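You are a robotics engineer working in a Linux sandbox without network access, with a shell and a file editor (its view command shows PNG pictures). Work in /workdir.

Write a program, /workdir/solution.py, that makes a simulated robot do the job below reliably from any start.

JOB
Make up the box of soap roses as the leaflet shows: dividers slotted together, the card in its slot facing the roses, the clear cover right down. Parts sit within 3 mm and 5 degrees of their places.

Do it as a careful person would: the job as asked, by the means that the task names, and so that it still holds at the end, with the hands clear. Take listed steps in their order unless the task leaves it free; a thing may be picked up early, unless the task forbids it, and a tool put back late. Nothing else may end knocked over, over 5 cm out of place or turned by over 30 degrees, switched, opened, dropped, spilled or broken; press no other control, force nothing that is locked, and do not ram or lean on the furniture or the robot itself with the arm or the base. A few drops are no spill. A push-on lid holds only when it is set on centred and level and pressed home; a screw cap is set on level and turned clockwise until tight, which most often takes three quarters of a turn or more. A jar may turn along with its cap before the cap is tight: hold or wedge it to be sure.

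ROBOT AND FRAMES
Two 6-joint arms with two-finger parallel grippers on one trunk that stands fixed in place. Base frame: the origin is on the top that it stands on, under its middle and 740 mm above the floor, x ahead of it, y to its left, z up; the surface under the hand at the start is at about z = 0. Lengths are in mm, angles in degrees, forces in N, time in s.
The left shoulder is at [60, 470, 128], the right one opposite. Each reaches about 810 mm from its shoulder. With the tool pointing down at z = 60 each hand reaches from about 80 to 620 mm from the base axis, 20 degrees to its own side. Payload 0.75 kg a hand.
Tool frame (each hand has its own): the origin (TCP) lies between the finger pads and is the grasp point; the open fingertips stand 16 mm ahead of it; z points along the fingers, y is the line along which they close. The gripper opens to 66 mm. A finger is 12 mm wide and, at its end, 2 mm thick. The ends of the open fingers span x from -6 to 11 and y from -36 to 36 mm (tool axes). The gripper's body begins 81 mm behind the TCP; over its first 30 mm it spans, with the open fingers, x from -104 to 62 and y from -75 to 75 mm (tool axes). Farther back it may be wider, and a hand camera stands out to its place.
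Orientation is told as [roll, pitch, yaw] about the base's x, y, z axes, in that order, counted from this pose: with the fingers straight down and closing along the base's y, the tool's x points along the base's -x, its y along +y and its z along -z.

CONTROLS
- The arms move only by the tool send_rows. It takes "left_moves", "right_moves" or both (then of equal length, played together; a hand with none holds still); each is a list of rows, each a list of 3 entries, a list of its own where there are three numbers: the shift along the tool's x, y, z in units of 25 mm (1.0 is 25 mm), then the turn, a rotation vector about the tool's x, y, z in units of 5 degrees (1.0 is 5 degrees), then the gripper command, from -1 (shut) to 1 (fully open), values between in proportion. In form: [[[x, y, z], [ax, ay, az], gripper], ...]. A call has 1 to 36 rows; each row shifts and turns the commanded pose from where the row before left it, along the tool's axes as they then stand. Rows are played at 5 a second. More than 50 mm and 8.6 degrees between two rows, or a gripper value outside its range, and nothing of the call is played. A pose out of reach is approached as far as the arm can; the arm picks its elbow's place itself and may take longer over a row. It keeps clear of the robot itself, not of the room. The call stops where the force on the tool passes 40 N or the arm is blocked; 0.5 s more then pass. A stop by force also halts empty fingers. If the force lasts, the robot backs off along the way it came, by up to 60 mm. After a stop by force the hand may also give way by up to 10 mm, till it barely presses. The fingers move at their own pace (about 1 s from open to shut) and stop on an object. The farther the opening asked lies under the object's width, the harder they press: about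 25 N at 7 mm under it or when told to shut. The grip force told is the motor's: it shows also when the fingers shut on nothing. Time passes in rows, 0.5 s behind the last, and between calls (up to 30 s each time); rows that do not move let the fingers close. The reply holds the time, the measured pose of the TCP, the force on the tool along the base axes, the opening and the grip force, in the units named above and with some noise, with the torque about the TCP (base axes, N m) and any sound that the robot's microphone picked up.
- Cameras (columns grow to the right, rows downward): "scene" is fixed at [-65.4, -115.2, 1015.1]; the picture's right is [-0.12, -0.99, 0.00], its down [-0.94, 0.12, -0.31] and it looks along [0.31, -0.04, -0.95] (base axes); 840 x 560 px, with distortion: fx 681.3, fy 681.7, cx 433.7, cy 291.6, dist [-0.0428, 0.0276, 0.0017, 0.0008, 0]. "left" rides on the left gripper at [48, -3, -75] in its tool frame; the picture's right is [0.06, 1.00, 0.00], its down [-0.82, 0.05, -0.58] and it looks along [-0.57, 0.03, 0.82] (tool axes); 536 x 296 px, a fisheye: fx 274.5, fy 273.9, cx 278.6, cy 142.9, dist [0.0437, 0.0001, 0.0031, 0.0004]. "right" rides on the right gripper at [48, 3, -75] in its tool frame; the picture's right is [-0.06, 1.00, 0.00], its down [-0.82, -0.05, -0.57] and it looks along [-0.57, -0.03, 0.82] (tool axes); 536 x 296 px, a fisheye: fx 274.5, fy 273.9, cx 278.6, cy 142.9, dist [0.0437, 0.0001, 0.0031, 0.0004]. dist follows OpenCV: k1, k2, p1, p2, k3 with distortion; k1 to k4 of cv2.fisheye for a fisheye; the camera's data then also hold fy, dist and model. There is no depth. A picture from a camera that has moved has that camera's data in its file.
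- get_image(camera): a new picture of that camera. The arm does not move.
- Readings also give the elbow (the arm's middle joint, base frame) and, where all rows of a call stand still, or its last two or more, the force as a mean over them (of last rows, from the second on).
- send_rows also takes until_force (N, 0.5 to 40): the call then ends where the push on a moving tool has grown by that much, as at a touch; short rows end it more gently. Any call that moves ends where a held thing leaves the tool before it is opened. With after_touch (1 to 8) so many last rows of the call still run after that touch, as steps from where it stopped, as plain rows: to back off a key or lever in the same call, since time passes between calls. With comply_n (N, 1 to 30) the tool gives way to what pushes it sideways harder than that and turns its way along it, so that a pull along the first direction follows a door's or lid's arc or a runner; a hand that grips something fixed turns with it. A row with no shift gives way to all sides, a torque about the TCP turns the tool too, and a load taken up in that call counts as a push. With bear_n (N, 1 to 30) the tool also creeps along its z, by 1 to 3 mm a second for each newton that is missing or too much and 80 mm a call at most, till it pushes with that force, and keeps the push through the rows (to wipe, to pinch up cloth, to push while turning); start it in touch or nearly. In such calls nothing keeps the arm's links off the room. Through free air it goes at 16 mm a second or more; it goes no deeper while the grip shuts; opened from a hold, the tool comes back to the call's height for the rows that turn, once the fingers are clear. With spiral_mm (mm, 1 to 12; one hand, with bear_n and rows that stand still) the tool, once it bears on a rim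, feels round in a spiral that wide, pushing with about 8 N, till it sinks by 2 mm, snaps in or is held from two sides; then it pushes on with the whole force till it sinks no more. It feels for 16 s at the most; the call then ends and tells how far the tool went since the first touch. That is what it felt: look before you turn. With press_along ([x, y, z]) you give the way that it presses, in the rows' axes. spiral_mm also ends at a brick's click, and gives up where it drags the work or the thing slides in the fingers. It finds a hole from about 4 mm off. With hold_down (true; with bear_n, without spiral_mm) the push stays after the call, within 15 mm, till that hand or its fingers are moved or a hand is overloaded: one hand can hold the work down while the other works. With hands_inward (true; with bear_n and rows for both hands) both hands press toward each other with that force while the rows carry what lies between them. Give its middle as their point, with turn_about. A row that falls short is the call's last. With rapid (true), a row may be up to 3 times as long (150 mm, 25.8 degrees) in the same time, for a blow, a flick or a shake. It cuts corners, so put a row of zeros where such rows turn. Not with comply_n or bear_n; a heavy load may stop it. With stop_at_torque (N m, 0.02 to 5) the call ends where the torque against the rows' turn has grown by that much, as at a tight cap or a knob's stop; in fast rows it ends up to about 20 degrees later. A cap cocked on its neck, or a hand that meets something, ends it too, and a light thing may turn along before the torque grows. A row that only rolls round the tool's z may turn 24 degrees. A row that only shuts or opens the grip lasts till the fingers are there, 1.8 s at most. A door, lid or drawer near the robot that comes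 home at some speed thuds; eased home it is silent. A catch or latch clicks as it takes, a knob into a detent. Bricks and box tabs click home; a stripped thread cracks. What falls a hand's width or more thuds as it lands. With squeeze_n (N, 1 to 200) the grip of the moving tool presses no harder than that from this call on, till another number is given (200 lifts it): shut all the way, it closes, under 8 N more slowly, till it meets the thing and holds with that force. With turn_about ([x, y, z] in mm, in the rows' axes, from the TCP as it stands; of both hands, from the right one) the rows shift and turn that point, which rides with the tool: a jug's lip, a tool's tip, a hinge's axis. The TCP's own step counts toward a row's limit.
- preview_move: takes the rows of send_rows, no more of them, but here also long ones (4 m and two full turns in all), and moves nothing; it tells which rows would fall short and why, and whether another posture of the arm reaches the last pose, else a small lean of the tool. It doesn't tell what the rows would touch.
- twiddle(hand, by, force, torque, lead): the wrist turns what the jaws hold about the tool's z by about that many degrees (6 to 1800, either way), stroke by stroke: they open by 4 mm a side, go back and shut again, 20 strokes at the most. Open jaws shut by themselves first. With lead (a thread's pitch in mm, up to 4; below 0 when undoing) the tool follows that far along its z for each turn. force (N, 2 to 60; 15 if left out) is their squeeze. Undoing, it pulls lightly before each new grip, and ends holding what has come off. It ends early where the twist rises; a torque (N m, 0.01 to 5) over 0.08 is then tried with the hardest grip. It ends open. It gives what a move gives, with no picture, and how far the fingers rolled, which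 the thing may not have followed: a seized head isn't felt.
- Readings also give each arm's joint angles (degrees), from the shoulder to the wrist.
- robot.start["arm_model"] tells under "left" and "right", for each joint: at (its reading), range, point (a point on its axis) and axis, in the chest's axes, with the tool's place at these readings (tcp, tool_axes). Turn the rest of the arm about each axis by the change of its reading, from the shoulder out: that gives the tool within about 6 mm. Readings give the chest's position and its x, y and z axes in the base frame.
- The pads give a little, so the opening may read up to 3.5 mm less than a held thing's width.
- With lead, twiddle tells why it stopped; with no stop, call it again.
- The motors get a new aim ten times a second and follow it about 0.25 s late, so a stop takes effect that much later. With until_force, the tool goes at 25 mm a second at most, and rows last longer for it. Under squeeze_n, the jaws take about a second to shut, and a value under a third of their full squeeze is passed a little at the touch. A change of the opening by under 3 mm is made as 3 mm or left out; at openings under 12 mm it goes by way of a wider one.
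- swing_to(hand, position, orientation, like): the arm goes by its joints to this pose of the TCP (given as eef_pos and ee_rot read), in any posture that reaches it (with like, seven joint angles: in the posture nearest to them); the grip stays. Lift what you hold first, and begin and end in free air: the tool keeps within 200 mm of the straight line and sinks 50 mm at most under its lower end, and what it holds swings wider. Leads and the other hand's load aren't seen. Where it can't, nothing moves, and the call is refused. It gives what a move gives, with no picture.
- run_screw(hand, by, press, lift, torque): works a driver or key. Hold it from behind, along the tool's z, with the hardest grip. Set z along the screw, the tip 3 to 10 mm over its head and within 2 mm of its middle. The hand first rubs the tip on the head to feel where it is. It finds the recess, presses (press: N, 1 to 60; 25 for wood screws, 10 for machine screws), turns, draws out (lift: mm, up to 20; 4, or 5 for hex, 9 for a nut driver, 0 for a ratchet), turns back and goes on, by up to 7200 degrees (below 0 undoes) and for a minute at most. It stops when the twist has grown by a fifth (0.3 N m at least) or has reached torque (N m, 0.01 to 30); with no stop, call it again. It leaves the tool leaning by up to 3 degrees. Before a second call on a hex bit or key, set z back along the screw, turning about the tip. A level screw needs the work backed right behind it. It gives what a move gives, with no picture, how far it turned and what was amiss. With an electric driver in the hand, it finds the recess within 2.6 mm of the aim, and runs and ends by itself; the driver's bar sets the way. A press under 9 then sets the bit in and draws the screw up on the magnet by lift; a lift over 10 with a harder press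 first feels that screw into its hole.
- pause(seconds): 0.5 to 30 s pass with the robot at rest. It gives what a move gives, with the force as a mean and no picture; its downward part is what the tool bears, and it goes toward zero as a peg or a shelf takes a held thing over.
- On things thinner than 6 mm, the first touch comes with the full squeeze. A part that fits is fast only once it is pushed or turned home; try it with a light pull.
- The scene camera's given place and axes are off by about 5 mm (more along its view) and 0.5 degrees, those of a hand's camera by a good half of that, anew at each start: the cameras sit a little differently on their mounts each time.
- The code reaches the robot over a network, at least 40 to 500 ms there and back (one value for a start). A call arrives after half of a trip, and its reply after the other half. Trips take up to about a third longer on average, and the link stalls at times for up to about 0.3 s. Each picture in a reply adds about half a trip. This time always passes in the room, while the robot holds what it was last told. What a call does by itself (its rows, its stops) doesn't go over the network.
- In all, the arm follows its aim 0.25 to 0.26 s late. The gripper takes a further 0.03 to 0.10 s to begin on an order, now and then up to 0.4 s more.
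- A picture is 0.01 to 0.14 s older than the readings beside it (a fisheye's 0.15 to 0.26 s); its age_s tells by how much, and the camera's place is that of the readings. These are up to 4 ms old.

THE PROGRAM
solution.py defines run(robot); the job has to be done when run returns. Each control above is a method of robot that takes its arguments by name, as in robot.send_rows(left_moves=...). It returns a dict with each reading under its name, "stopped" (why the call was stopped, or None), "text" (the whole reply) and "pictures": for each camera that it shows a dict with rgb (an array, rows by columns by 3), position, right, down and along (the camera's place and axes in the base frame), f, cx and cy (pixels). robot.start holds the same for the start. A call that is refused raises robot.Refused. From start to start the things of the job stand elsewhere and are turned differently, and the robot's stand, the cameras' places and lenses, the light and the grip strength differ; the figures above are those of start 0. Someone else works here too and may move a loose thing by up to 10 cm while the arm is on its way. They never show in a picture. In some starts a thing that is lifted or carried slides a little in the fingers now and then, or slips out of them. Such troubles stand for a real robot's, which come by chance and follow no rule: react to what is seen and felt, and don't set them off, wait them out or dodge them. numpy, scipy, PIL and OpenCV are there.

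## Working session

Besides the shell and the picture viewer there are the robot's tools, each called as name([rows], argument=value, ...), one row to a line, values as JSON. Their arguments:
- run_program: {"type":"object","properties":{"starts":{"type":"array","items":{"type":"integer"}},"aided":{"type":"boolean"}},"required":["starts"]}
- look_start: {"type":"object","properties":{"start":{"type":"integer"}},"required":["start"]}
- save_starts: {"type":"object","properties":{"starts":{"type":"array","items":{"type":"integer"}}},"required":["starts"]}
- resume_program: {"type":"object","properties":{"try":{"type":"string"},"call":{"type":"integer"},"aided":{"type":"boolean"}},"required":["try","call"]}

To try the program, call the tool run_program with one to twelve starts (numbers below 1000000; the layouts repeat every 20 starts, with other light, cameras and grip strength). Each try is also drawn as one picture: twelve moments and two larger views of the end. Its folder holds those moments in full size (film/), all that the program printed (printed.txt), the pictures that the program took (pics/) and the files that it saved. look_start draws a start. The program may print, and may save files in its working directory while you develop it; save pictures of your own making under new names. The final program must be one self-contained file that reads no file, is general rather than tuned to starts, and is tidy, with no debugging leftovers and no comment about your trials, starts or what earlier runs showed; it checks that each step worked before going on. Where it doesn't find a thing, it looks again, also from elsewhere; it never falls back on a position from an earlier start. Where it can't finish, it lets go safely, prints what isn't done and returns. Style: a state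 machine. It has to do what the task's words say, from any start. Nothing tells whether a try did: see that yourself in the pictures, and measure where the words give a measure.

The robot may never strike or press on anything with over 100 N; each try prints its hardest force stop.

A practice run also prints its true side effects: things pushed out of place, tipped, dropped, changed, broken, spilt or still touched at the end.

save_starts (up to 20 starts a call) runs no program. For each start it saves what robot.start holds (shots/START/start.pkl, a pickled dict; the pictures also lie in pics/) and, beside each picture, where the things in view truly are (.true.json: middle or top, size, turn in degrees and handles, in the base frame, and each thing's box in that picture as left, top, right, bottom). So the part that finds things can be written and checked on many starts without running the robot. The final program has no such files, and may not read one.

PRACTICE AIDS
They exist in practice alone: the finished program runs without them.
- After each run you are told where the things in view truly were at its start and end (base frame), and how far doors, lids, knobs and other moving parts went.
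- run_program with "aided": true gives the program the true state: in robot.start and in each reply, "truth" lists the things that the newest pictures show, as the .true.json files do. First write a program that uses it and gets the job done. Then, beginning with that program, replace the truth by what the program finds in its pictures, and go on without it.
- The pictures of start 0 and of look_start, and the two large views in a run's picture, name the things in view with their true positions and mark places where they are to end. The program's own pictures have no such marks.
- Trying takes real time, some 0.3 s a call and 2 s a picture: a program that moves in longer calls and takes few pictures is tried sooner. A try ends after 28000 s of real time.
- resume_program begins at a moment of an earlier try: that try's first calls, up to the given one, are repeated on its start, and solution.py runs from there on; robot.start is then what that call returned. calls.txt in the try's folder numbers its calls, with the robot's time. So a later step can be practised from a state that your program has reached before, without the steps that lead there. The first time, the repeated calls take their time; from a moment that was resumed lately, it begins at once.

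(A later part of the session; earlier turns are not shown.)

```bash
cd /workdir && cat src/c_vision.py src/d_world.py
```

```text
# ---------------------------------------------------------------- pictures

def ramp(value, zero, one):
    return np.clip((value - zero) / (one - zero), 0, 1).astype(np.float32)


def spread(image, width):
    return cv2.dilate(image, np.ones((width, width), np.uint8))


def narrow(image, width):
    """How far the image rises above its surroundings in places narrower than the width."""
    return cv2.morphologyEx(image, cv2.MORPH_TOPHAT, np.ones((width, width), np.uint8))


class Picture:
    """A hand camera's picture with its fisheye model and the arm's readings at that time."""

    def __init__(self, data, hand, joints, opening):
        self.hand, self.joints, self.opening = hand, np.array(joints), opening
        self.rgb = np.asarray(data["rgb"], np.float32)
        self.size = np.array(self.rgb.shape[1::-1])
        self.focal = np.array([data["f"], data["fy"]])
        self.centre = np.array([data["cx"], data["cy"]])
        self.dist = np.asarray(data["dist"], float)
        self.camera = None
        self.free = None
        red, green, blue = np.moveaxis(self.rgb, 2, 0)
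        self.level = np.percentile(red[:len(red) // 3], 70)
        logs = np.log(cv2.GaussianBlur(self.rgb, (0, 0), 0.7) + 8)
        warm, yellow = logs[..., 0] - logs[..., 1], logs[..., 1] - logs[..., 2]
        bright, pale = logs[..., 0] - np.log(self.level + 8), logs[..., 1:].mean(2)
        woody = (np.abs(warm - 0.3) < 0.15) & (np.abs(yellow - 0.42) < 0.22) & (bright > -0.7)
        wood = np.median(yellow[woody]) if woody.sum() > 2000 else 0.42
        glare = ramp(self.rgb.min(2), 170, 230)
        self.dazzle = glare - narrow(glare, 7)
        self.channels = {"dark": [-red], "black": [0.6 * blue - red], "white": [(green + 2 * blue) / 3],
                         "gold": [green - np.exp(wood) * blue + 0.35 * self.gleam(green, 13),
                                  0.2 * self.level * narrow(glare, 13)],
                         "red": [red - 1.25 * green, 0.3 * (red - 1.25 * (green - self.gleam(blue, 41)))]}
        self.masks = {
            "gold": ramp(yellow - wood, 0.17, 0.3) * ramp(warm - 0.6 * yellow, 0.05, -0.05),
            "pink": ramp(warm, 0.16, 0.26) * ramp(warm, 1.1, 0.95) * ramp(yellow, 0.1, 0.0)
            * ramp(warm + yellow, 0.02, 0.12),
            "purple": ramp(yellow, -0.3, -0.45) * ramp(warm + yellow, 0.02, -0.1),
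            "red": ramp(warm, 0.65, 0.9) * ramp(warm + yellow, 0.5, 0.7),
            "white": ramp(pale - cv2.GaussianBlur(pale, (0, 0), 16), -0.02, 0.06) * ramp(yellow / wood, 0.85, 0.7)}
        paper = spread(self.masks["white"], 7) * (spread(self.masks["red"], 9) < 0.8)
        self.masks["ink"] = ramp(narrow(warm - yellow, 15), 0.07, 0.16) * paper
        self.masks["script"] = spread(self.masks["ink"], 3)
        self.channels.update({colour: [self.masks[colour] * self.level] for colour in ("pink", "purple")})

    def gleam(self, channel, width):
        """How much brighter than their surroundings narrow things are; a sheen takes their colour away."""
        return np.maximum(narrow(channel, width) - 0.15 * self.level, 0)

    def stretch(self, angle):
        return 1 + angle ** 2 * np.polyval(self.dist[::-1], angle ** 2)

    def project(self, points):
        radius = norm(points[..., :2]) + 1e-9
        angle = np.arctan2(radius, points[..., 2])
        scale = np.minimum(angle, 1.6) * self.stretch(np.minimum(angle, 1.6)) / radius
        return points[..., :2] * scale[..., None] * self.focal + self.centre

    def rays(self, pixels):
        flat = (np.asarray(pixels, float) - self.centre) / self.focal
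        radius = norm(flat) + 1e-9
        angle = radius
        for _ in range(5):
            angle = radius / self.stretch(angle)
        return np.concatenate([flat * (np.sin(angle) / radius)[..., None], np.cos(angle)[..., None]], -1)

    def inside(self, pixels, margin=3):
        return ((pixels >= margin) & (pixels <= self.size - 1 - margin)).all(-1)

    def clear(self, pixels):
        """Which pixels lie in the picture and off the hand's own fingers."""
        column, row = np.moveaxis(np.clip(np.rint(pixels), 0, self.size - 1).astype(int), -1, 0)
        return self.inside(pixels) & self.free[row, column]

    def dazzled(self, pixels):
        """Which pixels lie in a broad glare."""
        return map_coordinates(self.dazzle, pixels.T[::-1], order=1, mode="nearest") > 0.5

    def mask_fingers(self, mount, margin):
        mask = np.zeros(self.rgb.shape[:2], np.uint8)
        for side, piece in itertools.product((-1, 1), FINGER_PIECES):
            corners = (np.array(piece) + (0, self.opening / 2, 0)) * (1, side, 1)
            filled = np.linspace(corners[:, None], corners[None], 5).reshape(-1, 3)
            pixels = np.rint(self.project(apply(inverse(mount), filled))).astype(np.int32)
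            cv2.fillConvexPoly(mask, cv2.convexHull(pixels), 1)
        disc = cv2.getStructuringElement(cv2.MORPH_ELLIPSE, (2 * margin + 1,) * 2)
        self.free = cv2.dilate(mask, disc) == 0

    def pixels(self, points):
        """Where points of the base frame show."""
        return self.project(apply(inverse(self.camera), points))

    def on_plane(self, pixels, z):
        rays = self.rays(pixels) @ self.camera[:3, :3].T
        return self.camera[:3, 3] + rays * ((z - self.camera[2, 3]) / np.minimum(rays[..., 2:], -1e-3))

    def sample(self, points, image=None):
        """The image's values at points of the base frame, and which of these are in sight."""
        pixels = self.pixels(points)
        image = self.rgb if image is None else image
        grid = pixels.astype(np.float32).reshape(-1, pixels.shape[-2], 2)
        values = cv2.remap(image, grid, None, cv2.INTER_LINEAR, borderMode=cv2.BORDER_REPLICATE)
        return values.reshape(pixels.shape[:-1] + image.shape[2:]), self.clear(pixels)

    def find_edges(self, colour, pixels, normals, reach):
        """Along each normal, which points out of the thing: the offset and the size of the best step."""
        span = np.ceil(np.max(reach)) + 2
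        steps = np.arange(-span, span + 0.1, 0.5)
        line = pixels[:, None] + normals[:, None] * steps[:, None]
        along = normals[:, None, ::-1] * (1, -1)
        spots = np.stack([line - along, line, line + along])
        profiles = np.array([map_coordinates(channel, [spots[..., 1], spots[..., 0]], order=1, mode="nearest").mean(0)
                             for channel in self.channels[colour]])
        drop, steps = (profiles[..., :-4] - profiles[..., 4:]).max(0), steps[2:-2]
        before, here, after = drop[:, :-2], drop[:, 1:-1], drop[:, 2:]
        share = steps[1:-1] / np.reshape(reach, (-1, 1))
        peaks = (here >= before) & (here >= after) & (np.abs(share) <= 1)
        merit = np.where(peaks, here * np.exp(-0.4 * share ** 2), 0)
        at = np.arange(len(pixels)), merit.argmax(1)
        bend = np.minimum(before[at] - 2 * here[at] + after[at], -1e-6)
        offset = steps[1:-1][at[1]] + 0.25 * np.clip((before[at] - after[at]) / bend, -1, 1)
        return offset, np.where(merit[at] > 0, here[at], 0) / self.level


# ---------------------------------------------------------------- the filter

ARM_SIGMA = np.r_[3, 1.5, 2, 4, 4, 3,                  # joint offsets
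                  0, 0.4, 0.4, 0.4, 0.4, 0,            # sag of each joint
                  2.2, 1.8, 3.5, 0.25, 0.25, 0.25,     # camera mount
                  4, 4, 2, 0.6, 0.6, 0]                # foot of the arm
ARM_DRIFT = 0.015
JOINT_NOISE = np.array([0.04, 0.04, 0.04, 0.06, 0.06, 0.06])
STANDING = np.array([1, 1, 0.003, 0.002, 0.002, 0.6])
LEAST_STEP = {"dark": 0.13, "black": 0.04, "gold": 0.05, "white": 0.08, "red": 0.08,
              "pink": 0.3, "purple": 0.3}


class Fit:
    """How well a thing's outline matched: counts of all its points, of those that fix its x, and its y."""

    def __init__(self, expected=np.zeros(3), matched=np.zeros(3)):
        self.expected, self.matched = expected, matched
        self.merit = matched[0] / (expected[0] + 20)

    def __add__(self, other):
        return Fit(self.expected + other.expected, self.matched + other.matched)

    @property
    def there(self):
        """Whether the thing is there; None if too little of it shows to tell."""
        if self.expected[0] < 20:
            return None
        if (self.matched > self.expected * (0.5, 0.4, 0.4) + (3, -4, -4)).all():
            return True
        return False if self.matched[0] < 0.3 * self.expected[0] else None

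    def __repr__(self):  #D
        return " ".join(f"{m:.0f}/{e:.0f}" for m, e in zip(self.matched, self.expected))  #D


class World:
    """Joint offsets, sag and camera mount of both arms, and the poses of the parts, in one filter."""

    def __init__(self, chains):
        self.chains = chains
        sizes = [(hand, len(ARM_SIGMA)) for hand in HANDS] + [(name, 6) for name in SHAPES]
        sizes += [(hand + " play", 6) for hand in HANDS]
        ends = np.cumsum([size for _, size in sizes])
        self.slots = {name: np.arange(end - size, end) for (name, size), end in zip(sizes, ends)}
        self.x, self.P = np.zeros(ends[-1]), np.zeros((ends[-1], ends[-1]))
        for hand in HANDS:
            self.reset(hand, ARM_SIGMA)
            self.reset(hand + " play", JOINT_NOISE)
        self.joints = {hand: chains[hand].zero for hand in HANDS}
        self.anchors, self.holders = {}, {}
        self.fixtures = set()       # the dividers that are in, whose outlines count as the tray's

    def clone(self):
        twin = copy.copy(self)
        for name in ("x", "P", "joints", "anchors", "holders"):
            setattr(twin, name, copy.copy(getattr(self, name)))
        return twin

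    def adopt(self, twin):
        vars(self).update(vars(twin))

    def reset(self, name, sigma):
        i = self.slots[name]
        self.x[i], self.P[i, :], self.P[:, i] = 0, 0, 0
        self.P[i, i] = np.square(sigma)

    def loosen(self, name, sigma):
        i = self.slots[name][:len(sigma)]
        self.P[i, i] += np.square(sigma)

    def sigma(self, name):
        return np.sqrt(np.abs(np.diag(self.P)[self.slots[name]]))

    def read(self, hand, T, rough):
        """Takes the joint angles from the tool's pose as read, which is told more finely than they are."""
        solved = self.chains[hand].solve(T, rough)
        self.moved(hand, rough if solved is None or np.abs(solved - rough).max() > 2 else solved)

    def moved(self, hand, joints):
        travel = np.abs(joints - self.joints[hand])
        self.loosen(hand, ARM_DRIFT * np.sqrt(travel + travel.mean()))
        kept, play = np.exp(-travel / 0.5), self.slots[hand + " play"]
        self.x[play] *= kept
        self.P[play, :] *= kept[:, None]
        self.P[:, play] *= kept
        self.loosen(hand + " play", JOINT_NOISE * np.sqrt(1 - kept ** 2))
        self.joints[hand] = joints

    def put(self, name, T, sigma, holder=None):
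        """Sets a part's pose in the frame of what it rides with."""
        self.anchors[name], self.holders[name] = T, holder
        self.reset(name, sigma)

    def forget(self, name):
        self.anchors.pop(name, None)
        self.holders.pop(name, None)
        self.fixtures.discard(name)

    def joint_error(self, hand, q, x=None):
        x = self.x if x is None else x
        arm = x[self.slots[hand]]
        return arm[:6] + arm[6:12] * self.chains[hand].leverage(q) + x[self.slots[hand + " play"]]

    def foot(self, hand, x=None):
        x = self.x if x is None else x
        shoulder = pose(self.chains[hand].shoulder)
        return shoulder @ pose6(x[self.slots[hand][18:]]) @ inverse(shoulder)

    def tool(self, hand, x=None, q=None):
        q = self.joints[hand] if q is None else q
        return self.foot(hand, x) @ self.chains[hand].forward(q + self.joint_error(hand, q, x))

    def readings_for(self, hand, T, near=None):
        """The joint readings at which the tool truly has the pose T, or None."""
        chain, T = self.chains[hand], inverse(self.foot(hand)) @ T
        q = chain.reach(T) if near is None else chain.solve(T, near)
        return None if q is None else q - self.joint_error(hand, q - self.x[self.slots[hand][:6]])

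    def mount(self, hand, x=None):
        x = self.x if x is None else x
        return self.chains[hand].mount @ pose6(x[self.slots[hand][12:18]])

    def grip(self, name, x=None):
        x = self.x if x is None else x
        return self.anchors[name] @ pose6(x[self.slots[name]])

    def frame(self, holder, x=None):
        """The pose of what a part rides with: a hand, the tray, or the table (None)."""
        return np.eye(4) if not holder else self.tool(holder, x) if holder in HANDS else self.grip(holder, x)

    def pose(self, name):
        return self.frame(self.holders[name]) @ self.grip(name)

    def in_camera(self, hand, names, x):
        """The poses of the named parts (None: the hand's own tool) in that hand's camera frame."""
        frames = {h: self.frame(h, x) for h in {hand} | {self.holders[name] for name in names if name}}
        camera = inverse(frames[hand] @ self.mount(hand, x))
        return {name: camera @ frames[self.holders[name]] @ self.grip(name, x) if name
                else camera @ frames[hand] for name in names}

    def register(self, picture):
        hand = picture.hand
        picture.camera = self.tool(hand, q=picture.joints) @ self.mount(hand)
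        picture.mask_fingers(self.mount(hand), 3 if self.sigma(hand)[12:15].max() < 1 else 12)

    def cast(self, hand, poses, rays):
        """Distance and colour name of the first known thing along rays in the camera frame."""
        depth, colours = np.full(len(rays), np.inf), np.full(len(rays), "", "U6")
        solids = [(T, SHAPES[name]) for name, T in poses.items() if name]
        camera = inverse(self.tool(hand) @ self.mount(hand))
        solids.append((camera @ self.tool(OTHER[hand]), HAND_SHAPE))
        for T, shape in solids:
            distance, colour = shape.hit(inverse(T)[:3, 3], rays @ T[:3, :3])
            nearer = distance < depth
            depth[nearer], colours[nearer] = distance[nearer], colour[nearer]
        return depth, colours

    def outline(self, picture, name, poses):
        """The sample points that should show as the thing's outline, their outward normals and their worth."""
        T = poses[name]
        if name:
            points, tangents = SHAPES[name].samples(inverse(T)[:3, 3])
        else:
            points, tangents, inward = finger_edges(picture.opening)
        seen = apply(T, points)
        pixels = picture.project(seen)
        along = picture.project(apply(T, points + 0.1 * tangents)) - pixels
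        normals = unit(along)[:, ::-1] * (1, -1)
        if not name:
            into = picture.project(apply(T, points + 0.1 * inward)) - pixels
            keep = picture.inside(pixels)
            return points[keep], (normals * -np.sign((into * normals).sum(1))[:, None])[keep], np.ones(keep.sum())
        keep = picture.clear(pixels) & (norm(along) * norm(seen) > 4)
        points, seen, pixels, normals = points[keep], seen[keep], pixels[keep], normals[keep]
        probes = pixels + normals * np.array([0, -0.4, 0.4, -1.6, 1.6])[:, None, None]
        depth, colours = self.cast(picture.hand, poses, picture.rays(probes.reshape(-1, 2)))
        depth, colours = depth.reshape(5, -1), colours.reshape(5, -1)
        own = colours == SHAPES[name].colour
        keep = (depth[0] > norm(seen) - 1) & (own[1] != own[2]) & (own[1] == own[3]) & (own[2] == own[4])
        keep &= (colours != "other").all(0)
        shaded = np.isin(colours, ("cream", "pink", "purple")).any(0) & (name == "tray" and bool(self.fixtures))
        normals *= np.where(own[1], 1, -1)[:, None]
        return SHAPES[name].refine(points[keep]), normals[keep], np.where(shaded, 0.25, 1)[keep]

    def fit(self, picture, thing, reach=12, guess=None):
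        """Refines the filter by a thing's outline (None: the fingers') and rates the match."""
        hand, now = picture.hand, self.joints[picture.hand]
        names = [thing] + sorted(self.fixtures if thing == "tray" else ())
        self.moved(hand, picture.joints)
        prior, x = self.P, self.x.copy()
        if guess is not None:
            x[self.slots[thing]] = twist(inverse(self.anchors[thing]) @ guess)
        known = [None] + list(self.anchors)
        poses = self.in_camera(hand, known, x)
        blocks = {hand} | {self.holders[n] for n in names if n and self.holders[n]}
        blocks |= {b + " play" for b in blocks if b in HANDS} | {n for n in names if n}
        slopes = {name: np.zeros((6, len(x))) for name in names}
        for i in np.concatenate([self.slots[b] for b in blocks]):
            nudged = self.in_camera(hand, names, x + 0.01 * (np.arange(len(x)) == i))
            for name in names:
                slopes[name][:, i] = twist(inverse(poses[name]) @ nudged[name]) / 0.01
        self.register(picture)
        for limit in (reach, reach * 0.7, reach * 0.45, reach * 0.3, 2.5, 2.5):
            matches = {name: self.match(picture, name, poses, slopes[name], limit) for name in names}
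            for _ in range(3):
                H, g, total = np.zeros_like(prior), np.zeros(len(x)), Fit()
                for name, (points, normals, targets, scale, slack, counts, expected) in matches.items():
                    misses = ((targets - picture.project(apply(poses[name], points))) * normals).sum(1)
                    J = edge_slopes(picture, poses[name], points, normals) @ slopes[name]
                    weights = 1 / (1 + (misses / scale) ** 2) ** 2 / scale ** 2 / max(1, len(points) / 100)
                    H += J.T @ (J * weights[:, None])
                    g += J.T @ (weights * (misses + J @ (x - self.x)))
                    share = 1 if name == thing else 0.5
                    total += Fit(share * expected, share * counts[np.abs(misses) < slack].sum(0))
                P = np.linalg.solve(np.eye(len(x)) + prior @ H, prior)
                x = self.x + P @ g
                poses = self.in_camera(hand, known, x)
        self.x, self.P = x, (P + P.T) / 2
        self.register(picture)
        self.moved(hand, now)
        return total

    def find_mount(self, pictures):
        """Finds how a camera sits on its hand by where the open fingers show in its first pictures."""
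        hand, scores = pictures[0].hand, 0
        shifts = lattice(*[np.arange(-half, half + 0.1, 0.6) for half in (7.2, 6, 10.8)])
        poses = self.in_camera(hand, [None], self.x)
        for picture in pictures:
            points, normals, _ = self.outline(picture, None, poses)
            pixels = picture.project(apply(poses[None], points) - shifts[:, None]).astype(np.float32)
            logs = np.log(cv2.GaussianBlur(picture.rgb[..., 0], (0, 0), 1) + 10)
            outer, inner = (cv2.remap(logs, pixels + np.float32(side * normals), None, cv2.INTER_LINEAR,
                                      borderMode=cv2.BORDER_REPLICATE) for side in (2, -2))
            scores = scores + np.clip(outer - inner, -0.5, 0.5).sum(1)
        place = self.slots[hand][12:15]
        self.x[place], self.P[place, place] = shifts[scores.argmax()], 0.7 ** 2
        for picture in pictures:
            self.fit(picture, None, 6)

    def choose(self, pictures, name, candidates, sigma):
        """Adopts the candidate pose whose outline suits the pictures best; returns its fits."""
        trials = []
        for T in candidates:
            twin = self.clone()
            twin.put(name, T, sigma)
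            trials.append((sum((twin.fit(picture, name, 16) for picture in pictures), Fit()), twin))
        trials.sort(key=lambda trial: -trial[0].merit)
        self.adopt(trials[0][1])
        return [fit for fit, _ in trials]

    def match(self, picture, name, poses, slopes, limit):
        """Outline points with the picture's edges next to them, how far to trust these, and their counts."""
        points, normals, worth = self.outline(picture, name, poses)
        seen = apply(poses[name], points)
        pixels = picture.project(seen)
        if not len(points):
            return points, normals, pixels, np.ones(0), 1, np.zeros((0, 3)), np.zeros(3)
        colour, roughness = (SHAPES[name].colour, SHAPES[name].roughness) if name else ("dark", 0)
        slack = max(1.2, 1.5 * roughness * picture.focal[0] / norm(seen).mean())
        if colour != "white":
            worth = worth * ~picture.dazzled(pixels - 1.5 * normals)
        own = edge_slopes(picture, poses[name], points, normals)
        counts, J = np.c_[np.ones(len(own)), unit(own[:, :2]) ** 2] * worth[:, None], own @ slopes
        reach = np.clip(np.minimum(3 * np.sqrt(((J @ self.P) * J).sum(1)), limit), 2.2 * slack, None)
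        offsets, steps = picture.find_edges(colour, pixels, normals, reach)
        found = steps > LEAST_STEP[colour]
        targets = pixels + normals * offsets[:, None]
        scale = np.maximum(0.7, (reach - 1.5) * 0.7)
        return points[found], normals[found], targets[found], scale[found], slack, counts[found], counts.sum(0)


def edge_slopes(picture, T, points, normals):
    """How far each outline point moves along its normal for a small twist of the thing."""
    pixels = picture.project(apply(T, points))
    moves = np.stack([picture.project(apply(T, points + 0.01 * axis)) - pixels for axis in np.eye(3)], 2)
    shift = np.einsum("nk,nkj->nj", normals, moves) / 0.01
    return np.c_[shift, np.radians(np.cross(points, shift))]
```

```bash
cd /workdir && cat src/e_search.py src/f_arm.py src/g_bench.py
```

```text
# ---------------------------------------------------------------- finding things

def plan_grid(centre, half, step):
    """A square of points on a level plane."""
    u = np.arange(-half, half + step / 2, step)
    return np.stack(np.meshgrid(u, u, [0.0], indexing="ij"), -1)[:, :, 0] + centre


def search_tray(picture, centre, half, empty):
    """The best match for the tray's dark rim: its score and its pose, which may be turned round."""
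    step = 3.0
    grid = plan_grid((centre[0], centre[1], BOARD_TOP + RIM - 2), half, step)
    rgb, seen = picture.sample(grid)
    value = rgb.max(2)
    dark = np.clip((0.55 - value / np.percentile(value[seen], 70)) / 0.15, 0, 1) * seen
    dark = dark.astype(np.float32)
    rim = (cv2.dilate(dark, np.ones((3, 3), np.uint8)) - 0.55) * seen
    light = (0.35 - dark) * seen
    patch, best = plan_grid((0, 0, 0), 150, step), (-np.inf, None)
    for yaw in np.arange(0, 180, 3.0):
        local = apply(turn(z=-yaw), patch)
        out = np.maximum(np.abs(local[..., 0]) - 94, np.abs(local[..., 1]) - 66)
        score = 0
        for image, weight, area in ((rim, 2.0, np.abs(out) < 2), (light, 0.7 * empty, (out < -14) & (out > -40)),
                                    (light, 0.7 if empty else 1.0, (out > 16) & (out < 26))):
            score = score + weight * cv2.filter2D(image.astype(np.float32), -1, area / area.sum(),
                                                  borderType=cv2.BORDER_CONSTANT)
        at = np.unravel_index(score.argmax(), score.shape)
        if score[at] > best[0]:
            best = score[at], pose((*grid[at][:2], BOARD_TOP), (0, 0, yaw))
    return best


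class Pattern:
    """Groups of points of a standing thing that have a colour (weight above 0) or lack it."""

    def __init__(self, colour, height, period, groups, faces=()):
        self.colour, self.height, self.period, self.groups = colour, height, period, groups
        self.faces = faces      # of a plate: the sides along its y from which it can be told

    def worth(self, picture, places):
        """How much a picture counts for each place: a plate cannot be told edge-on."""
        sight = unit(picture.camera[:3, 3] - np.c_[places[:, :2], np.full(len(places), BOARD_TOP + self.height)])
        yaws = np.radians(places[:, 2:])
        facing = np.cos(yaws) * sight[:, 1:2] - np.sin(yaws) * sight[:, :1]
        return sum(ramp(side * facing, 0.15, 0.3) for side in self.faces) if self.faces else 1

    def rate(self, pictures, places):
        """For places (x, y, yaw), the evidence from -1 to 1; what is out of sight counts as 0."""
        cos, sin = np.cos(np.radians(places[:, 2:])), np.sin(np.radians(places[:, 2:]))
        total, worths = 0, [self.worth(picture, places) for picture in pictures]
        for colour, weight, (x, y, z) in ((c, w, p.T) for c, w, p in self.groups):
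            points = np.stack(np.broadcast_arrays(places[:, :1] + cos * x - sin * y,
                                                  places[:, 1:2] + sin * x + cos * y, BOARD_TOP + z), -1)
            samples = [picture.sample(points, picture.masks[colour]) for picture in pictures]
            voices = [seen * worth for (_, seen), worth in zip(samples, worths)]
            votes = sum((2 * values - 1) * voice for (values, _), voice in zip(samples, voices))
            total = total + weight * (votes / np.maximum(1, sum(voices))).mean(1)
        return total / sum(abs(weight) for _, weight, _ in self.groups)

    def search(self, pictures, allowed, count=1, apart=35):
        """The best places, as (rating, pose), among those whose middle is allowed."""
        seeds = np.vstack([p.on_plane(np.argwhere((p.masks[self.colour] > 0.6) & p.free)[:, ::-1],
                                      BOARD_TOP + self.height) for p in pictures])
        seeds = np.unique(np.rint(seeds[:, :2] / 5), axis=0) * 5
        seeds = seeds[allowed(seeds)]
        yaws = np.arange(0, self.period, 6.0)
        seeds = seeds[::len(seeds) * len(yaws) // 30000 + 1]
        places = np.c_[np.repeat(seeds, len(yaws), 0), np.tile(yaws, len(seeds))]
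        ratings, found = self.rate(pictures, places) if len(places) else [], []
        while len(places) and len(found) < count + 2:
            best = places[ratings.argmax()]
            for step in (2.0, 0.7):
                near = best + lattice(*[np.arange(-3, 4) * step] * 2, np.arange(-2, 3) * step)
                close = self.rate(pictures, near)
                best = near[close > close.max() - 0.01].mean(0)
            found.append((close.max(), pose((*best[:2], BOARD_TOP), (0, 0, best[2]))))
            far = norm(places[:, :2] - best[:2]) > apart
            places, ratings = places[far], ratings[far]
        return sorted(found, key=lambda hit: -hit[0])[:count]


def divider_pattern(length):
    along, end = np.linspace(-1, 1, 10) * (length / 2 - 5), length / 2
    return Pattern("gold", 17, 180, [
        ("gold", 3, lattice(along, [0], [13, 23])),
        ("gold", 1, lattice([5 - end, end - 5], [0], [7, 15, 23])),
        ("gold", -1, lattice(along[::2], [0], [-9, 38])),
        ("gold", -1.5, lattice([-end - 6, end + 6, -end - 16, end + 16], [0], [15]))], (-1, 1))


def rose_pattern(colour):
    return Pattern(colour, 26, 1, [(colour, 2, np.r_[circle(17, 26), circle(8, 34, 6)]),
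                                   (colour, -1, circle(33, 26))])


PATTERNS = {
    "long divider": divider_pattern(187),
    "short divider": divider_pattern(125),
    "card": Pattern("ink", 23, 360, [
        ("script", 1, lattice([-2, 2], [0], [21, 25])),
        ("script", 1, lattice([-16, -8, 8, 16], [0], [46])),
        ("ink", -1, np.r_[lattice([-28, -14, 14, 28], [0], [16, 24, 33]), lattice([0], [0], [8, 35])]),
        ("white", 2, np.r_[lattice([-30, -14, 14, 30], [0], [16, 25, 34]), lattice([-30, 30], [0], [44, 52])]),
        ("white", -1.5, np.r_[lattice([-44, 44], [0], [10, 28, 46]), lattice([-25, 0, 25], [0], [-9, 68])])], (-1,)),
    "pink rose": rose_pattern("pink"),
    "purple rose": rose_pattern("purple"),
    "cover": Pattern("red", COVER_TOP + 8, 180, [
        ("red", 3, lattice([-90, -75, -60, -45, 45, 60, 75, 90], [0], [COVER_TOP])),
        ("red", 1, lattice([-26, 26], [-9, 9], [COVER_TOP + 10])),
        ("red", -1, lattice([-80, -60, 60, 80], [-14, 14], [COVER_TOP])),
        ("red", -0.5, lattice([-115, 115], [0], [COVER_TOP + 3]))]),
}


# ---------------------------------------------------------------- moving an arm

DEAD_BAND = np.array([0.2, 0.6, 0.35, 0.15, 0.15, 0.25])
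FAST, GENTLE, SLOW = 36.0, 12.0, 3.0     # mm a row at the most


class Arm:
    """Takes the true tool along given poses, making up for the joints' offsets and friction."""

    def __init__(self, robot, world, hand):
        self.robot, self.world, self.hand = robot, world, hand
        self.chain = world.chains[hand]
        self.aim = read_pose(robot.start, hand)
        self.way, self.lag, self.band = np.zeros(6), np.zeros(6), DEAD_BAND
        self.jaws = FULL_OPENING
        self.note(robot.start)

    def note(self, reply):
        """Takes in a reply's readings; an arm at rest creeps, so those of the other one too."""
        for hand in HANDS:
            self.world.read(hand, read_pose(reply, hand), np.array(reply[hand + "_joint angles"])[Chain.JOINTS])
        self.opening = reply[self.hand + "_gripper_width"]

    @property
    def joints(self):
        return self.world.joints[self.hand]

    @property
    def tool(self):
        return self.world.tool(self.hand)

    def posture(self, T):
        """The readings for the true pose T, if the arm holds it with room to spare; else None."""
        q = self.world.readings_for(self.hand, T)
        if q is None or (q < self.chain.limits[:, 0] + 7).any() or (q > self.chain.limits[:, 1] - 7).any():
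            return None
        return q if q[2] > 24 and q[4] > 12 and abs(q[3]) < 80 else None

    def path(self, q, T, speed):
        """Readings along the way from q to the true pose T: straight, and turning as the joints do."""
        end = self.posture(T)
        if end is None:
            raise OutOfReach(f"the {self.hand} hand cannot reach {np.rint(T[:3, 3])}")
        a, b = (self.chain.forward(k)[:3, 3] for k in (q, end))
        turning = np.abs(end - q)[3:].sum() + abs(end[0] - q[0])
        count = int(np.ceil(1.3 * max(norm(b - a) / speed, turning / min(7.0, speed / 2.5)) + 0.01))
        way = []
        for step in np.arange(1, count + 1) / count:
            share = step - 0.3 * np.sin(2 * np.pi * step) / (2 * np.pi)
            mixed = q + share * (end - q)
            U = self.chain.forward(mixed)
            U[:3, 3] = a + share * (b - a)
            straight = self.chain.solve(U, mixed)
            way.append(mixed if straight is None else straight)
        return way

    def move(self, *poses, speed=FAST, rest=1, free=True, **options):
        """Moves through the poses; returns why the robot stopped on the way, or None."""
        way = [self.joints]
        for T in poses:
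            way += self.path(way[-1], T, speed)
        aims = []
        for before, q in zip(way, way[1:]):
            self.way = np.clip(self.way + (q - before) / 0.12, -1, 1)
            aims.append(self.chain.forward(q + self.way * self.band + self.lag))
        stopped = self.play(aims + aims[-1:] * rest, **options)
        if free and not stopped:
            short = np.clip(way[-1] - self.joints, -2, 2)
            self.lag += 0.5 * np.abs(self.way) * short
            self.band = np.clip(self.band + 0.2 * self.way * short, 0.5 * DEAD_BAND, 2 * DEAD_BAND)
        return stopped

    def miss(self, T, point=FINGER_TIP):
        """How far a point of the tool is from where the pose T would have it, and the turn."""
        return np.r_[apply(self.tool, point) - apply(T, point), difference(self.tool, T)[3:]]

    def settle(self, T, point=FINGER_TIP, within=0.7, tries=6):
        """Nudges the arm against its friction till a point of the tool stands where T would have it."""
        for _ in range(tries):
            miss = self.miss(T, point)
            if norm(miss[:2]) < within and abs(miss[2]) < 2 and norm(miss[3:]) < 0.7:
                break
            self.move(T, speed=SLOW)

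    def play(self, aims, **options):
        rows = []
        for aim in aims:
            gap = difference(aim, self.aim)
            count = int(max(norm(gap[:3]) / 48, norm(gap[3:]) / 8.3)) + 1
            for left in range(count, 0, -1):
                step = between(self.aim, aim, 1 / left)
                shift, spin = np.split(twist(inverse(self.aim) @ step), 2)
                rows.append([(shift / 25).tolist(), (spin / 5).tolist(), 2 * self.jaws / FULL_OPENING - 1])
                self.aim = step
        for first in range(0, len(rows), 36):
            reply = self.robot.send_rows(**{self.hand + "_moves": rows[first:first + 36]}, **options)
            self.note(reply)
            if reply["stopped"]:
                self.aim = self.chain.forward(self.joints + self.lag)
                self.way = np.zeros(6)
                return reply["stopped"]
        return None

    def set_jaws(self, opening, rows=2, **options):
        self.jaws = float(np.clip(opening, 0, FULL_OPENING))
        return self.play([self.aim] * rows, **options)

    def picture(self):
        data = self.robot.get_image(camera=self.hand)["pictures"][self.hand]
        self.world.read(self.hand, camera_pose(data) @ inverse(self.chain.mount), self.joints)
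        picture = Picture(data, self.hand, self.joints, self.opening)
        self.world.register(picture)
        return picture


# ---------------------------------------------------------------- moving about the bench

PARKED = {"left": tool_pose((210, 340, 250), -20), "right": tool_pose((240, -430, 260), 20)}
SIGHT = 28.0        # the angle from the tool's axis at which the camera sees most between the fingers
ALL_ROUND = np.arange(0, 360, 30)
MARGIN = 22.0       # the gap to be kept round a travelling hand


class Bench:
    """Moves one arm at a time, clear of all that is known to stand on the bench."""

    def __init__(self, robot):
        self.world = World({hand: Chain(robot.start, hand) for hand in HANDS})
        self.arms = {hand: Arm(robot, self.world, hand) for hand in HANDS}
        self.parked = set()
        self.unknown = TALLEST      # below this height there may be things that the filter does not hold
        self.board = pose((425, 0, BOARD_TOP), (0, 0, -90))     # a safe guess till it has been seen
        self.clips = []             # the poses and shapes of the plates that stood in the board's clips
        self.unrest = 0.0           # after a trouble, other views and grips than the handiest get their turn
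        self.dice = np.random.default_rng(0)

    def before_leaflet(self, points):
        """How far the points are from where the leaflet may lean back behind the board."""
        return LEAFLET_FOOT + LEAFLET_SLOPE * points[:, 2] - apply(inverse(self.board), points)[:, 1]

    def on_board(self, points):
        """How far the points are inside the board's edge."""
        local = apply(inverse(self.board), points)[..., :2]
        return np.minimum(local - BOARD_LOW, BOARD_HIGH - local).min(-1)

    def held(self, hand):
        return next((name for name, holder in self.world.holders.items() if holder == hand), None)

    def open_if_empty(self, arm):
        """Has an empty hand open as it next moves, so that its camera sees between the fingers."""
        if not self.held(arm.hand):
            arm.jaws = FULL_OPENING

    def gauge(self, arm, skip=(), load=True):
        """A function that gives the least gap round the hand for a pose of the tool and an opening."""
        world, held = self.world, self.held(arm.hand)
        solids = [(inverse(world.pose(name)), SHAPES[name]) for name in world.anchors
                  if name not in skip and name != held]
        solids += [(inverse(world.tool(hand)), HAND_SHAPE) for hand in HANDS if hand not in (arm.hand, *skip)]
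        carried = apply(world.grip(held), SHAPES[held].underside()) if held and load else np.empty((0, 3))

        def gap(T, opening):
            points = apply(T, np.r_[hand_points(opening), carried])
            x, y, z = points.T
            gaps = [z - self.unknown, self.before_leaflet(points), np.hypot(x, y) - np.where(z < 90, 55, 32)]
            gaps += [shape.distance(apply(U, points)) for U, shape in solids if norm(apply(U, T[:3, 3])) < 380]
            return min(g.min() for g in gaps)
        return gap

    @staticmethod
    def strain(arm, T):
        """How awkward a pose is for the arm; infinite if it cannot hold it."""
        q = arm.posture(T)
        if q is None:
            return np.inf
        return (np.maximum(0, [(55 - q[2]) / 14, (35 - q[4]) / 12, (abs(q[5]) - 145) / 12]) ** 2).sum()

    def take_turn(self, hand):
        """Parks the other arm, and gives the arm that is to move."""
        self.park(OTHER[hand])
        return self.arms[hand]

    def park(self, hand):
        if hand not in self.parked:
            self.travel(self.arms[hand], PARKED[hand], least=0)
            self.parked.add(hand)

    @staticmethod
    def above(arm, T, height, limit):
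        """T brought up to the height and back to the limit in x, and in towards the shoulder if need be."""
        U = pose((min(0, limit - T[0, 3]), 0, max(0, height - T[2, 3]))) @ T
        inward = unit(arm.chain.shoulder[:2] - U[:2, 3])
        poses = (pose((*inward * back, 0)) @ U for back in range(0, 81, 10))
        return next((V for V in poses if arm.posture(V) is not None), None)

    def route(self, arm, T, least):
        """The lowest way up, across and down that leaves a margin all round, or else the least gap."""
        here, gap, opening = arm.tool, self.gauge(arm), max(arm.opening, arm.jaws)
        if norm(T[:2, 3] - here[:2, 3]) < 12 and norm(difference(T, here)[3:]) < 6:
            return [T]
        routes = []
        for height, limit in itertools.product(range(90, 271, 30), (500, 370)):
            way = [self.above(arm, U, height, x) for U, x in ((here, 500), (here, limit), (T, limit), (T, 500))]
            if any(U is None for U in way):
                continue
            steps = [arm.posture(way[0])]
            for U in way[1:]:
                steps += arm.path(steps[-1], U, FAST)
            room = min(gap(self.world.tool(arm.hand, q=q), opening) for q in steps)
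            if room > MARGIN:
                return way + [T]
            routes.append((room, way + [T]))
        room, way = max(routes, key=lambda route: route[0], default=(-1, None))
        if room < least:
            raise OutOfReach(f"the {arm.hand} hand has no free way to {np.rint(T[:3, 3])}")
        return way

    def travel(self, arm, T, least=5):
        way = self.route(arm, T, least)
        self.parked.discard(arm.hand)
        stopped = arm.move(*[U for U, V in zip(way, way[1:]) if norm(difference(U, V)) > 1], T)
        if stopped:
            raise Trouble(f"the {arm.hand} arm stopped on its way: {stopped}")

    def view_poses(self, arm, point, distance, slant, yaws, margin):
        """Poses from which the camera sees the point at about that slant from the vertical, the handiest first."""
        gap, options = self.gauge(arm), []
        for farther in (0, 50, 110):
            sight = arm.chain.mount[:3, 3] + (distance + farther) * apply(turn(y=-SIGHT), (0, 0, 1))
            for yaw, extra in itertools.product(yaws, range(-12 * (slant > 30), max(25, 60 - slant), 12)):
                T = tool_pose(point, yaw, slant + extra - SIGHT) @ pose(-sight)
                swing = abs(wrap(heading(T) - heading(arm.tool)))
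                cost = self.strain(arm, T) + abs(extra) / 8 + farther / 25 + swing / 120
                options.append((cost + self.unrest * self.dice.uniform(-1, 1), T))
            options.sort(key=lambda option: option[0])
            while options and options[0][0] < (np.inf if farther > 100 else 2 + farther / 25):
                _, T = options.pop(0)
                if gap(T, FULL_OPENING) > margin:
                    yield T

    def aim_camera(self, arm, point, distance, slant, yaws, margin=MARGIN):
        self.open_if_empty(arm)
        for T in itertools.islice(self.view_poses(arm, point, distance, slant, yaws, margin), 10):
            with contextlib.suppress(OutOfReach):
                return self.travel(arm, T, least=8)
        raise OutOfReach(f"the {arm.hand} camera cannot get a view of {np.rint(point)}")
```

```bash
cd /workdir && cat src/h_lookout.py src/i_plan.py
```

```text
# ---------------------------------------------------------------- finding and measuring the things

SURVEY = [("right", tool_pose((230, -160, 240), 0, -15)), ("right", tool_pose((250, -340, 250), 0, -15)),
          ("right", tool_pose((300, -290, 260), -90, -15)), ("right", tool_pose((300, -130, 230), 70)),
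          ("left", tool_pose((230, 130, 240), 0, -15)), ("left", tool_pose((330, 290, 240), -80, -10)),
          ("left", tool_pose((240, 0, 230), -20, -5)), ("left", tool_pose((230, 260, 250), 0, -15)),
          ("right", tool_pose((230, -460, 260), 0, -15)), ("right", tool_pose((300, -400, 250), 110, -15))]
LEAST_RATING = {"cover": 0.45, "card": 0.75}


def is_rose(name):
    return isinstance(SHAPES[name], Rose)


def doubt(name):
    """How far a part may be from where a search puts it: plates lean, the cover may tilt."""
    if is_rose(name):
        return np.r_[5, 5, 0.3, 0, 0, 0]
    return np.r_[5, 5, 3, 2.5, 2.5, 3] if name == "cover" else np.r_[5, 5, 0.2, 2.5, 0.1, 3]


def middle(name):
    return np.array([0, 0, {"tray": FLOOR, "cover": 55, "card": 30}.get(name, 20)])


def nearer_hand(point):
    return "left" if point[1] > 0 else "right"


class Lookout(Bench):
    """Searches for things with the hand cameras and keeps their poses up to date."""

    def __init__(self, robot):
        super().__init__(robot)
        self.calibrated = set()
        self.first_pictures = {hand: Picture(robot.start["pictures"][hand], hand, arm.joints, arm.opening)
                               for hand, arm in self.arms.items()}

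    def spot(self, name):
        return apply(self.world.pose(name), middle(name))

    def shoot(self, arm):
        picture = arm.picture()
        if arm.hand in self.first_pictures:
            self.world.find_mount([self.first_pictures.pop(arm.hand), picture])
            say("mount", arm.hand, self.world.x[self.world.slots[arm.hand][12:18]])  #D
        elif self.world.sigma(arm.hand)[12:15].max() > 0.08 and arm.opening > FULL_OPENING - 2:
            self.world.fit(picture, None, 6)
        return picture

    def overview(self, hand, T):
        arm = self.take_turn(hand)
        self.open_if_empty(arm)
        self.travel(arm, T)
        return self.shoot(arm)

    def view(self, hand, point, distance, slant, yaws=ALL_ROUND):
        arm = self.take_turn(hand)
        self.aim_camera(arm, point, distance, slant, yaws)
        return self.shoot(arm)

    def second_view(self, hand, point, distance, slant):
        """A view from another side than the one that the hand has now."""
        yaw = heading(self.arms[hand].tool @ DOWN)
        for turns in ((-110, -80, -50, 50, 80, 110), (-30, -15, 15, 30)):
            with contextlib.suppress(OutOfReach):
                return self.view(hand, point, distance, slant, yaw + np.array(turns))
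        return self.view(hand, point, distance, slant)

    def confirm(self, pictures, name, slack=None, guess=None):
        """Fits a thing, which may have shifted by the slack or more, to pictures; tells whether it is there."""
        for scale in (0,) if slack is None else (1, 4):
            twin, total = self.world.clone(), Fit()
            if scale:
                twin.loosen(name, slack * scale)
            for picture in pictures:
                twin.loosen(picture.hand, np.full(6, 0.25 * (scale > 1)))
                total += twin.fit(picture, name, 16 + 2 * scale, guess)
                say("", show=(twin, picture, [name]))  #D
            say("confirm", name, total.there, total, *[f"x{scale}"] * (scale > 1))  #D
            if total.there:
                self.world.adopt(twin)
                break
        for picture in pictures:
            self.world.register(picture)
        return total.there

    def tray_in(self, picture, near, half):
        self.world.register(picture)
        rating, guess = search_tray(picture, near, half, empty=not self.world.fixtures)
        say("tray search", rating, twist(guess)[[0, 1, 5]])  #D
        if "tray" in self.world.anchors and abs(wrap(heading(guess) - heading(self.world.pose("tray")))) > 90:
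            guess = guess @ turn(z=180)
        return guess if rating > 0.6 else None

    def measure_tray(self, hand, near):
        """Looks for the tray round a place and tells its front from its back; says whether that worked."""
        first = self.view(hand, near, 320, 8)
        guess = self.tray_in(first, near, 210)
        if guess is None:
            return False
        second = self.second_view(hand, guess[:3, 3], 270, 12)
        twin = self.world.clone()
        guesses = [guess] if twin.fixtures else [guess, guess @ turn(z=180)]
        best, *others = twin.choose([first, second], "tray", guesses, STANDING * 40)
        say("tray", best, "|", others, twist(twin.pose("tray"))[[0, 1, 5]], show=(twin, second, ["tray"]))  #D
        if not best.there or any(best.merit < other.merit + 0.05 for other in others):
            return False
        self.world.adopt(twin)
        self.calibrated.add(hand)
        return True

    def find_tray(self):
        """Searches for the tray with the free hands: where it last was, and then all over the bench."""
        hands = [hand for hand in HANDS if not self.held(hand)]
        if "tray" in self.world.anchors:
            near = self.spot("tray")
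            for hand in sorted(hands, key=lambda hand: hand != nearer_hand(near)):
                with contextlib.suppress(OutOfReach):
                    if self.measure_tray(hand, near):
                        return
        for hand, T in SURVEY:
            guess = self.tray_in(self.overview(hand, T), (300, -130), 300) if hand in hands else None
            with contextlib.suppress(OutOfReach):
                if guess is not None and self.measure_tray(hand, guess[:3, 3]):
                    return
        raise Lost("tray")

    def calibrate(self, hand):
        """Has the arm's errors measured against the tray before the arm is first relied on."""
        for slant in (10, 25):
            if hand in self.calibrated:
                return
            picture = self.view(hand, self.spot("tray"), 320, slant)
            guess = self.tray_in(picture, self.spot("tray"), 180)
            if guess is None or norm(guess[:2, 3] - self.spot("tray")[:2]) > 45:
                continue
            if self.confirm([picture], "tray", guess=guess):
                if self.confirm([self.second_view(hand, self.spot("tray"), 270, 20)], "tray", STANDING * 0.1):
                    self.calibrated.add(hand)
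        if hand not in self.calibrated:
            raise Lost("tray")

    def missing(self):
        return [name for name in KIND if name not in self.world.anchors]

    def note_found(self, name, T):
        """Puts a part on what is under it: the tray, the board or the table."""
        local = inverse(self.world.pose("tray")) @ T
        if (np.abs(local[:2, 3]) < (INNER, POCKET + 5)).all():
            self.world.put(name, raised(local, FLOOR), doubt(name), "tray")
        else:
            beside = is_rose(name) and bool(self.clips) and self.on_board(T[:3, 3]) < 0
            self.world.put(name, raised(T, -BOARD_TOP * beside), doubt(name))

    def recognise(self, pictures):
        """Puts the missing parts where these pictures show them; returns the weak matches."""
        world, hints = self.world, []
        for picture in pictures:
            world.register(picture)

        def vacant(places):
            points = np.c_[places, np.full(len(places), BOARD_TOP + 20)]
            free = (places[:, 0] > 70) & (self.before_leaflet(points) > -30) & (np.abs(places[:, 1]) < 700)
            for other in world.anchors:
                if SHAPES[other].colour in (STEPS[kind][0].colour, "red"):
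                    free &= SHAPES[other].distance(apply(inverse(world.pose(other)), points)) > 15
            return free

        for kind in sorted(STEPS, key=lambda kind: kind != "cover"):
            names = [name for name in self.missing() if KIND[name] == kind]
            for name, (rating, T) in zip(names, PATTERNS[kind].search(pictures, vacant, len(names)) if names else []):
                say("search", name, rating, twist(T)[[0, 1, 5]], off_truth(name, T))  #D
                if rating > LEAST_RATING.get(kind, 0.7):
                    self.note_found(name, T)
                elif rating > 0.15:
                    hints.append((name, T))
        return hints

    def close_up(self, hand, name, T, tried=()):
        """A picture of a part at T from the side on which it shows best, but not along the yaws tried."""
        distance, slant = (190, 10) if is_rose(name) else (320 if name == "cover" else 230, 35)
        front = heading(T) + np.r_[45:136:22.5]
        sides = [front] * (name == "card") + [np.r_[front, front + 180]] * (not is_rose(name))
        for yaws in sides + [ALL_ROUND]:
            fresh = [yaw for yaw in yaws if all(abs(wrap(yaw - other)) > 35 for other in tried)]
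            with contextlib.suppress(OutOfReach):
                return self.view(hand, apply(T, middle(name)), distance, slant, fresh)
        raise OutOfReach(f"the {hand} camera cannot get a view of the {name}")

    def look_round(self, places):
        """Pictures of the places given and then of the whole bench, each with whether enough has been seen."""
        for place in places:
            with contextlib.suppress(OutOfReach):
                yield self.view(nearer_hand(place), place, 330, 10), False
                yield self.second_view(nearer_hand(place), place, 300, 25), True
        for count, (hand, T) in enumerate(SURVEY, 1):
            self.calibrate(hand)
            yield self.overview(hand, T), count >= 6

    def survey(self, places=()):
        """Looks till all parts are found, and takes a closer look where one might be."""
        pictures, visited = [], []
        for picture, enough in self.look_round(places):
            pictures.append(picture)
            self.confirm([picture], "tray", STANDING * 0.1)
            for name, T in self.recognise(pictures) if enough else ():
                if name in self.missing() and all(norm(T[:3, 3] - other) > 30 for other in visited):
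                    visited.append(T[:3, 3])
                    with contextlib.suppress(OutOfReach):
                        close = self.close_up(nearer_hand(T[:3, 3]), name, T)
                        pictures.append(close)
                        self.recognise([close])
            if not self.missing():
                return
        raise Trouble("not found: " + ", ".join(self.missing()))


# ---------------------------------------------------------------- choosing hands and grips

def pinch(along, height, lean):
    """The tool's pose on a part, with the fingertips at that place."""
    return tool_pose((along, 0, height), 0, lean) @ pose(-FINGER_TIP)


def plate_grips(height, offsets, facings=(0,)):
    return [(abs(along) / 35 + (along > 0) * 0.5 + (lean / 25) ** 2, turn(z=facing) @ pinch(along, height, lean))
            for along, lean, facing in itertools.product(offsets, (0, 10, 20, 30), facings)]


def middle_grips(height):
    return [((lean / 16) ** 2, pinch(0, height, lean)) for lean in (0, 12, 24)]


@dataclass
class Handling:
    grips: list         # (cost, the tool's pose on the part)
    spins: tuple        # the turns that leave the part looking the same
    width: float        # between the pads
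    approach: float     # the opening before it is gripped
    release: float      # the opening that lets it go
    entry: float        # how high above its seat it first meets the box
    squeeze: float = 200

    def holds(self, opening):
        """Whether shut jaws with this opening have the part between them."""
        return 0.7 * self.width - 0.9 < opening < 1.2 * self.width + 3


ROSE = Handling(middle_grips(22), tuple(range(0, 360, 15)), 46, 58, 52, 28, 5)
HANDLING = {
    "long divider": Handling(plate_grips(15.5, (0, -15, -46)), (0, 180), 2, 22, 12, 25.5),
    "short divider": Handling(plate_grips(15.5, (-17, -28, -40, 17)), (0, 180), 2, 22, 12, 28),
    "card": Handling(plate_grips(43, (0,), (0, 180)), (0,), 1, 22, 10, 25.5),
    "pink rose": ROSE,
    "purple rose": ROSE,
    "cover": Handling(middle_grips(COVER_TOP + 3), (0, 180), 14, 40, 30, 26),
}
HOVER = 40.0
DETOUR = 3.5    # the cost of passing a part from one hand to the other


@dataclass
class Task:
    name: str
    seat: np.ndarray
    hand: str
    grip: np.ndarray
    direct: bool                # else it is passed to the other hand
    end: np.ndarray = None      # the seat, turned the way in which the part goes in


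class Planner(Lookout):
    """Works out which hand takes which part to which seat, and with what grip."""

    def stance(self, arm, gap, T, handling, grip, opening):
        """The handiest way to hold a part that stands at T: its cost, and the spin that it takes."""
        options = []
        for spin in handling.spins if norm((T[:3, 3] - arm.chain.shoulder)[:2]) < 760 else ():
            tool = T @ turn(z=spin) @ grip
            cost = self.strain(arm, raised(tool, HOVER))
            if cost < np.inf and (room := gap(tool, opening)) > 0.5:
                options.append((cost + max(0, 7 - room) ** 2 / 7, turn(z=spin)))
        return min(options, key=lambda option: option[0], default=(np.inf, None))

    def costs(self, hand, T, handling, opening, skip):
        arm = self.arms[hand]
        gap = self.gauge(arm, [*skip, *HANDS], load=False)
        return np.array([self.stance(arm, gap, T, handling, grip, opening)[0] for _, grip in handling.grips])

    def standing(self, name):
        """A part's pose as it is to be gripped: a plate that leans in its clips counts as upright."""
        T = self.world.pose(name)
        if name == "cover":
            return T
        return pose(apply(T, (0, 0, 4)) - (0, 0, 4), (0, 0, heading(T)))

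    def approach(self, name):
        """The opening with which the hand comes to a part; there is less room in the tray."""
        handling = HANDLING[KIND[name]]
        return handling.release if self.world.holders[name] == "tray" else handling.approach

    def plan(self, names, seats):
        """The first task of the best pairing of like parts with seats."""
        handling, tray = HANDLING[KIND[names[0]]], self.world.pose("tray")
        own = np.array([cost + self.unrest * self.dice.random() for cost, _ in handling.grips])
        picks = {(hand, name): own + self.costs(hand, self.standing(name), handling, self.approach(name), [name])
                 for hand in HANDS for name in names}
        places = {(hand, i): self.costs(hand, tray @ seat, handling, handling.release, names)
                  for hand in HANDS for i, seat in enumerate(seats)}

        def best(name, i):
            options = []
            for hand, direct in itertools.product(HANDS, (True, False)):
                rest = places[hand, i] if direct else (own + places[OTHER[hand], i]).min() + DETOUR
                total = picks[hand, name] + rest
                if direct or handling is ROSE:
                    options.append((total.min(), Task(name, seats[i], hand, handling.grips[total.argmin()][1], direct)))
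            return min(options, key=lambda option: option[0])

        pairings = ([best(name, i) for i, name in enumerate(order)] for order in itertools.permutations(names))
        pairing = min(pairings, key=lambda tasks: sum(min(cost, 30) for cost, _ in tasks))
        cost, task = min(pairing, key=lambda option: option[0])
        say("plan", cost, task.name, task.seat[:2, 3], task.hand, twist(task.grip @ pose(FINGER_TIP) @ DOWN), task.direct)  #D
        if cost == np.inf:
            raise OutOfReach(f"no hand can bring the {task.name} to its seat")
        return task

    def free_places(self, name):
        """Points of the board, and the room that there is round each for a part."""
        grid = apply(self.board, lattice(np.arange(-300, 301, 10), np.arange(-220, 11, 10), [8]))
        solids = [(self.world.pose(other), SHAPES[other]) for other in self.world.anchors if other != name]
        room = np.min([shape.distance(apply(inverse(T), grid)) for T, shape in solids + self.clips], 0)
        return grid - (0, 0, 8), room

    def relay_place(self, task):
        """A free place on the board at which both hands can hold a rose."""
        arm = self.arms[task.hand]
        grid, room = self.free_places(task.name)
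        reach = np.max([norm((grid - self.arms[hand].chain.shoulder)[:, :2]) for hand in HANDS], 0)
        penalty = np.maximum(0, reach - 530) + 3 * np.maximum(0, 50 - room) + 1e3 * (room < 33)
        gap = self.gauge(arm, load=False)
        for point in grid[np.argsort(penalty)[:min(20, (penalty < 1e3).sum())]]:
            T = pose(point)
            cost, spin = self.stance(arm, gap, T, ROSE, task.grip, ROSE.approach)
            if cost + self.costs(OTHER[task.hand], T, ROSE, ROSE.approach, [task.name]).min() < 6:
                return T @ spin
        raise OutOfReach("there is no free place to pass a rose on")
```

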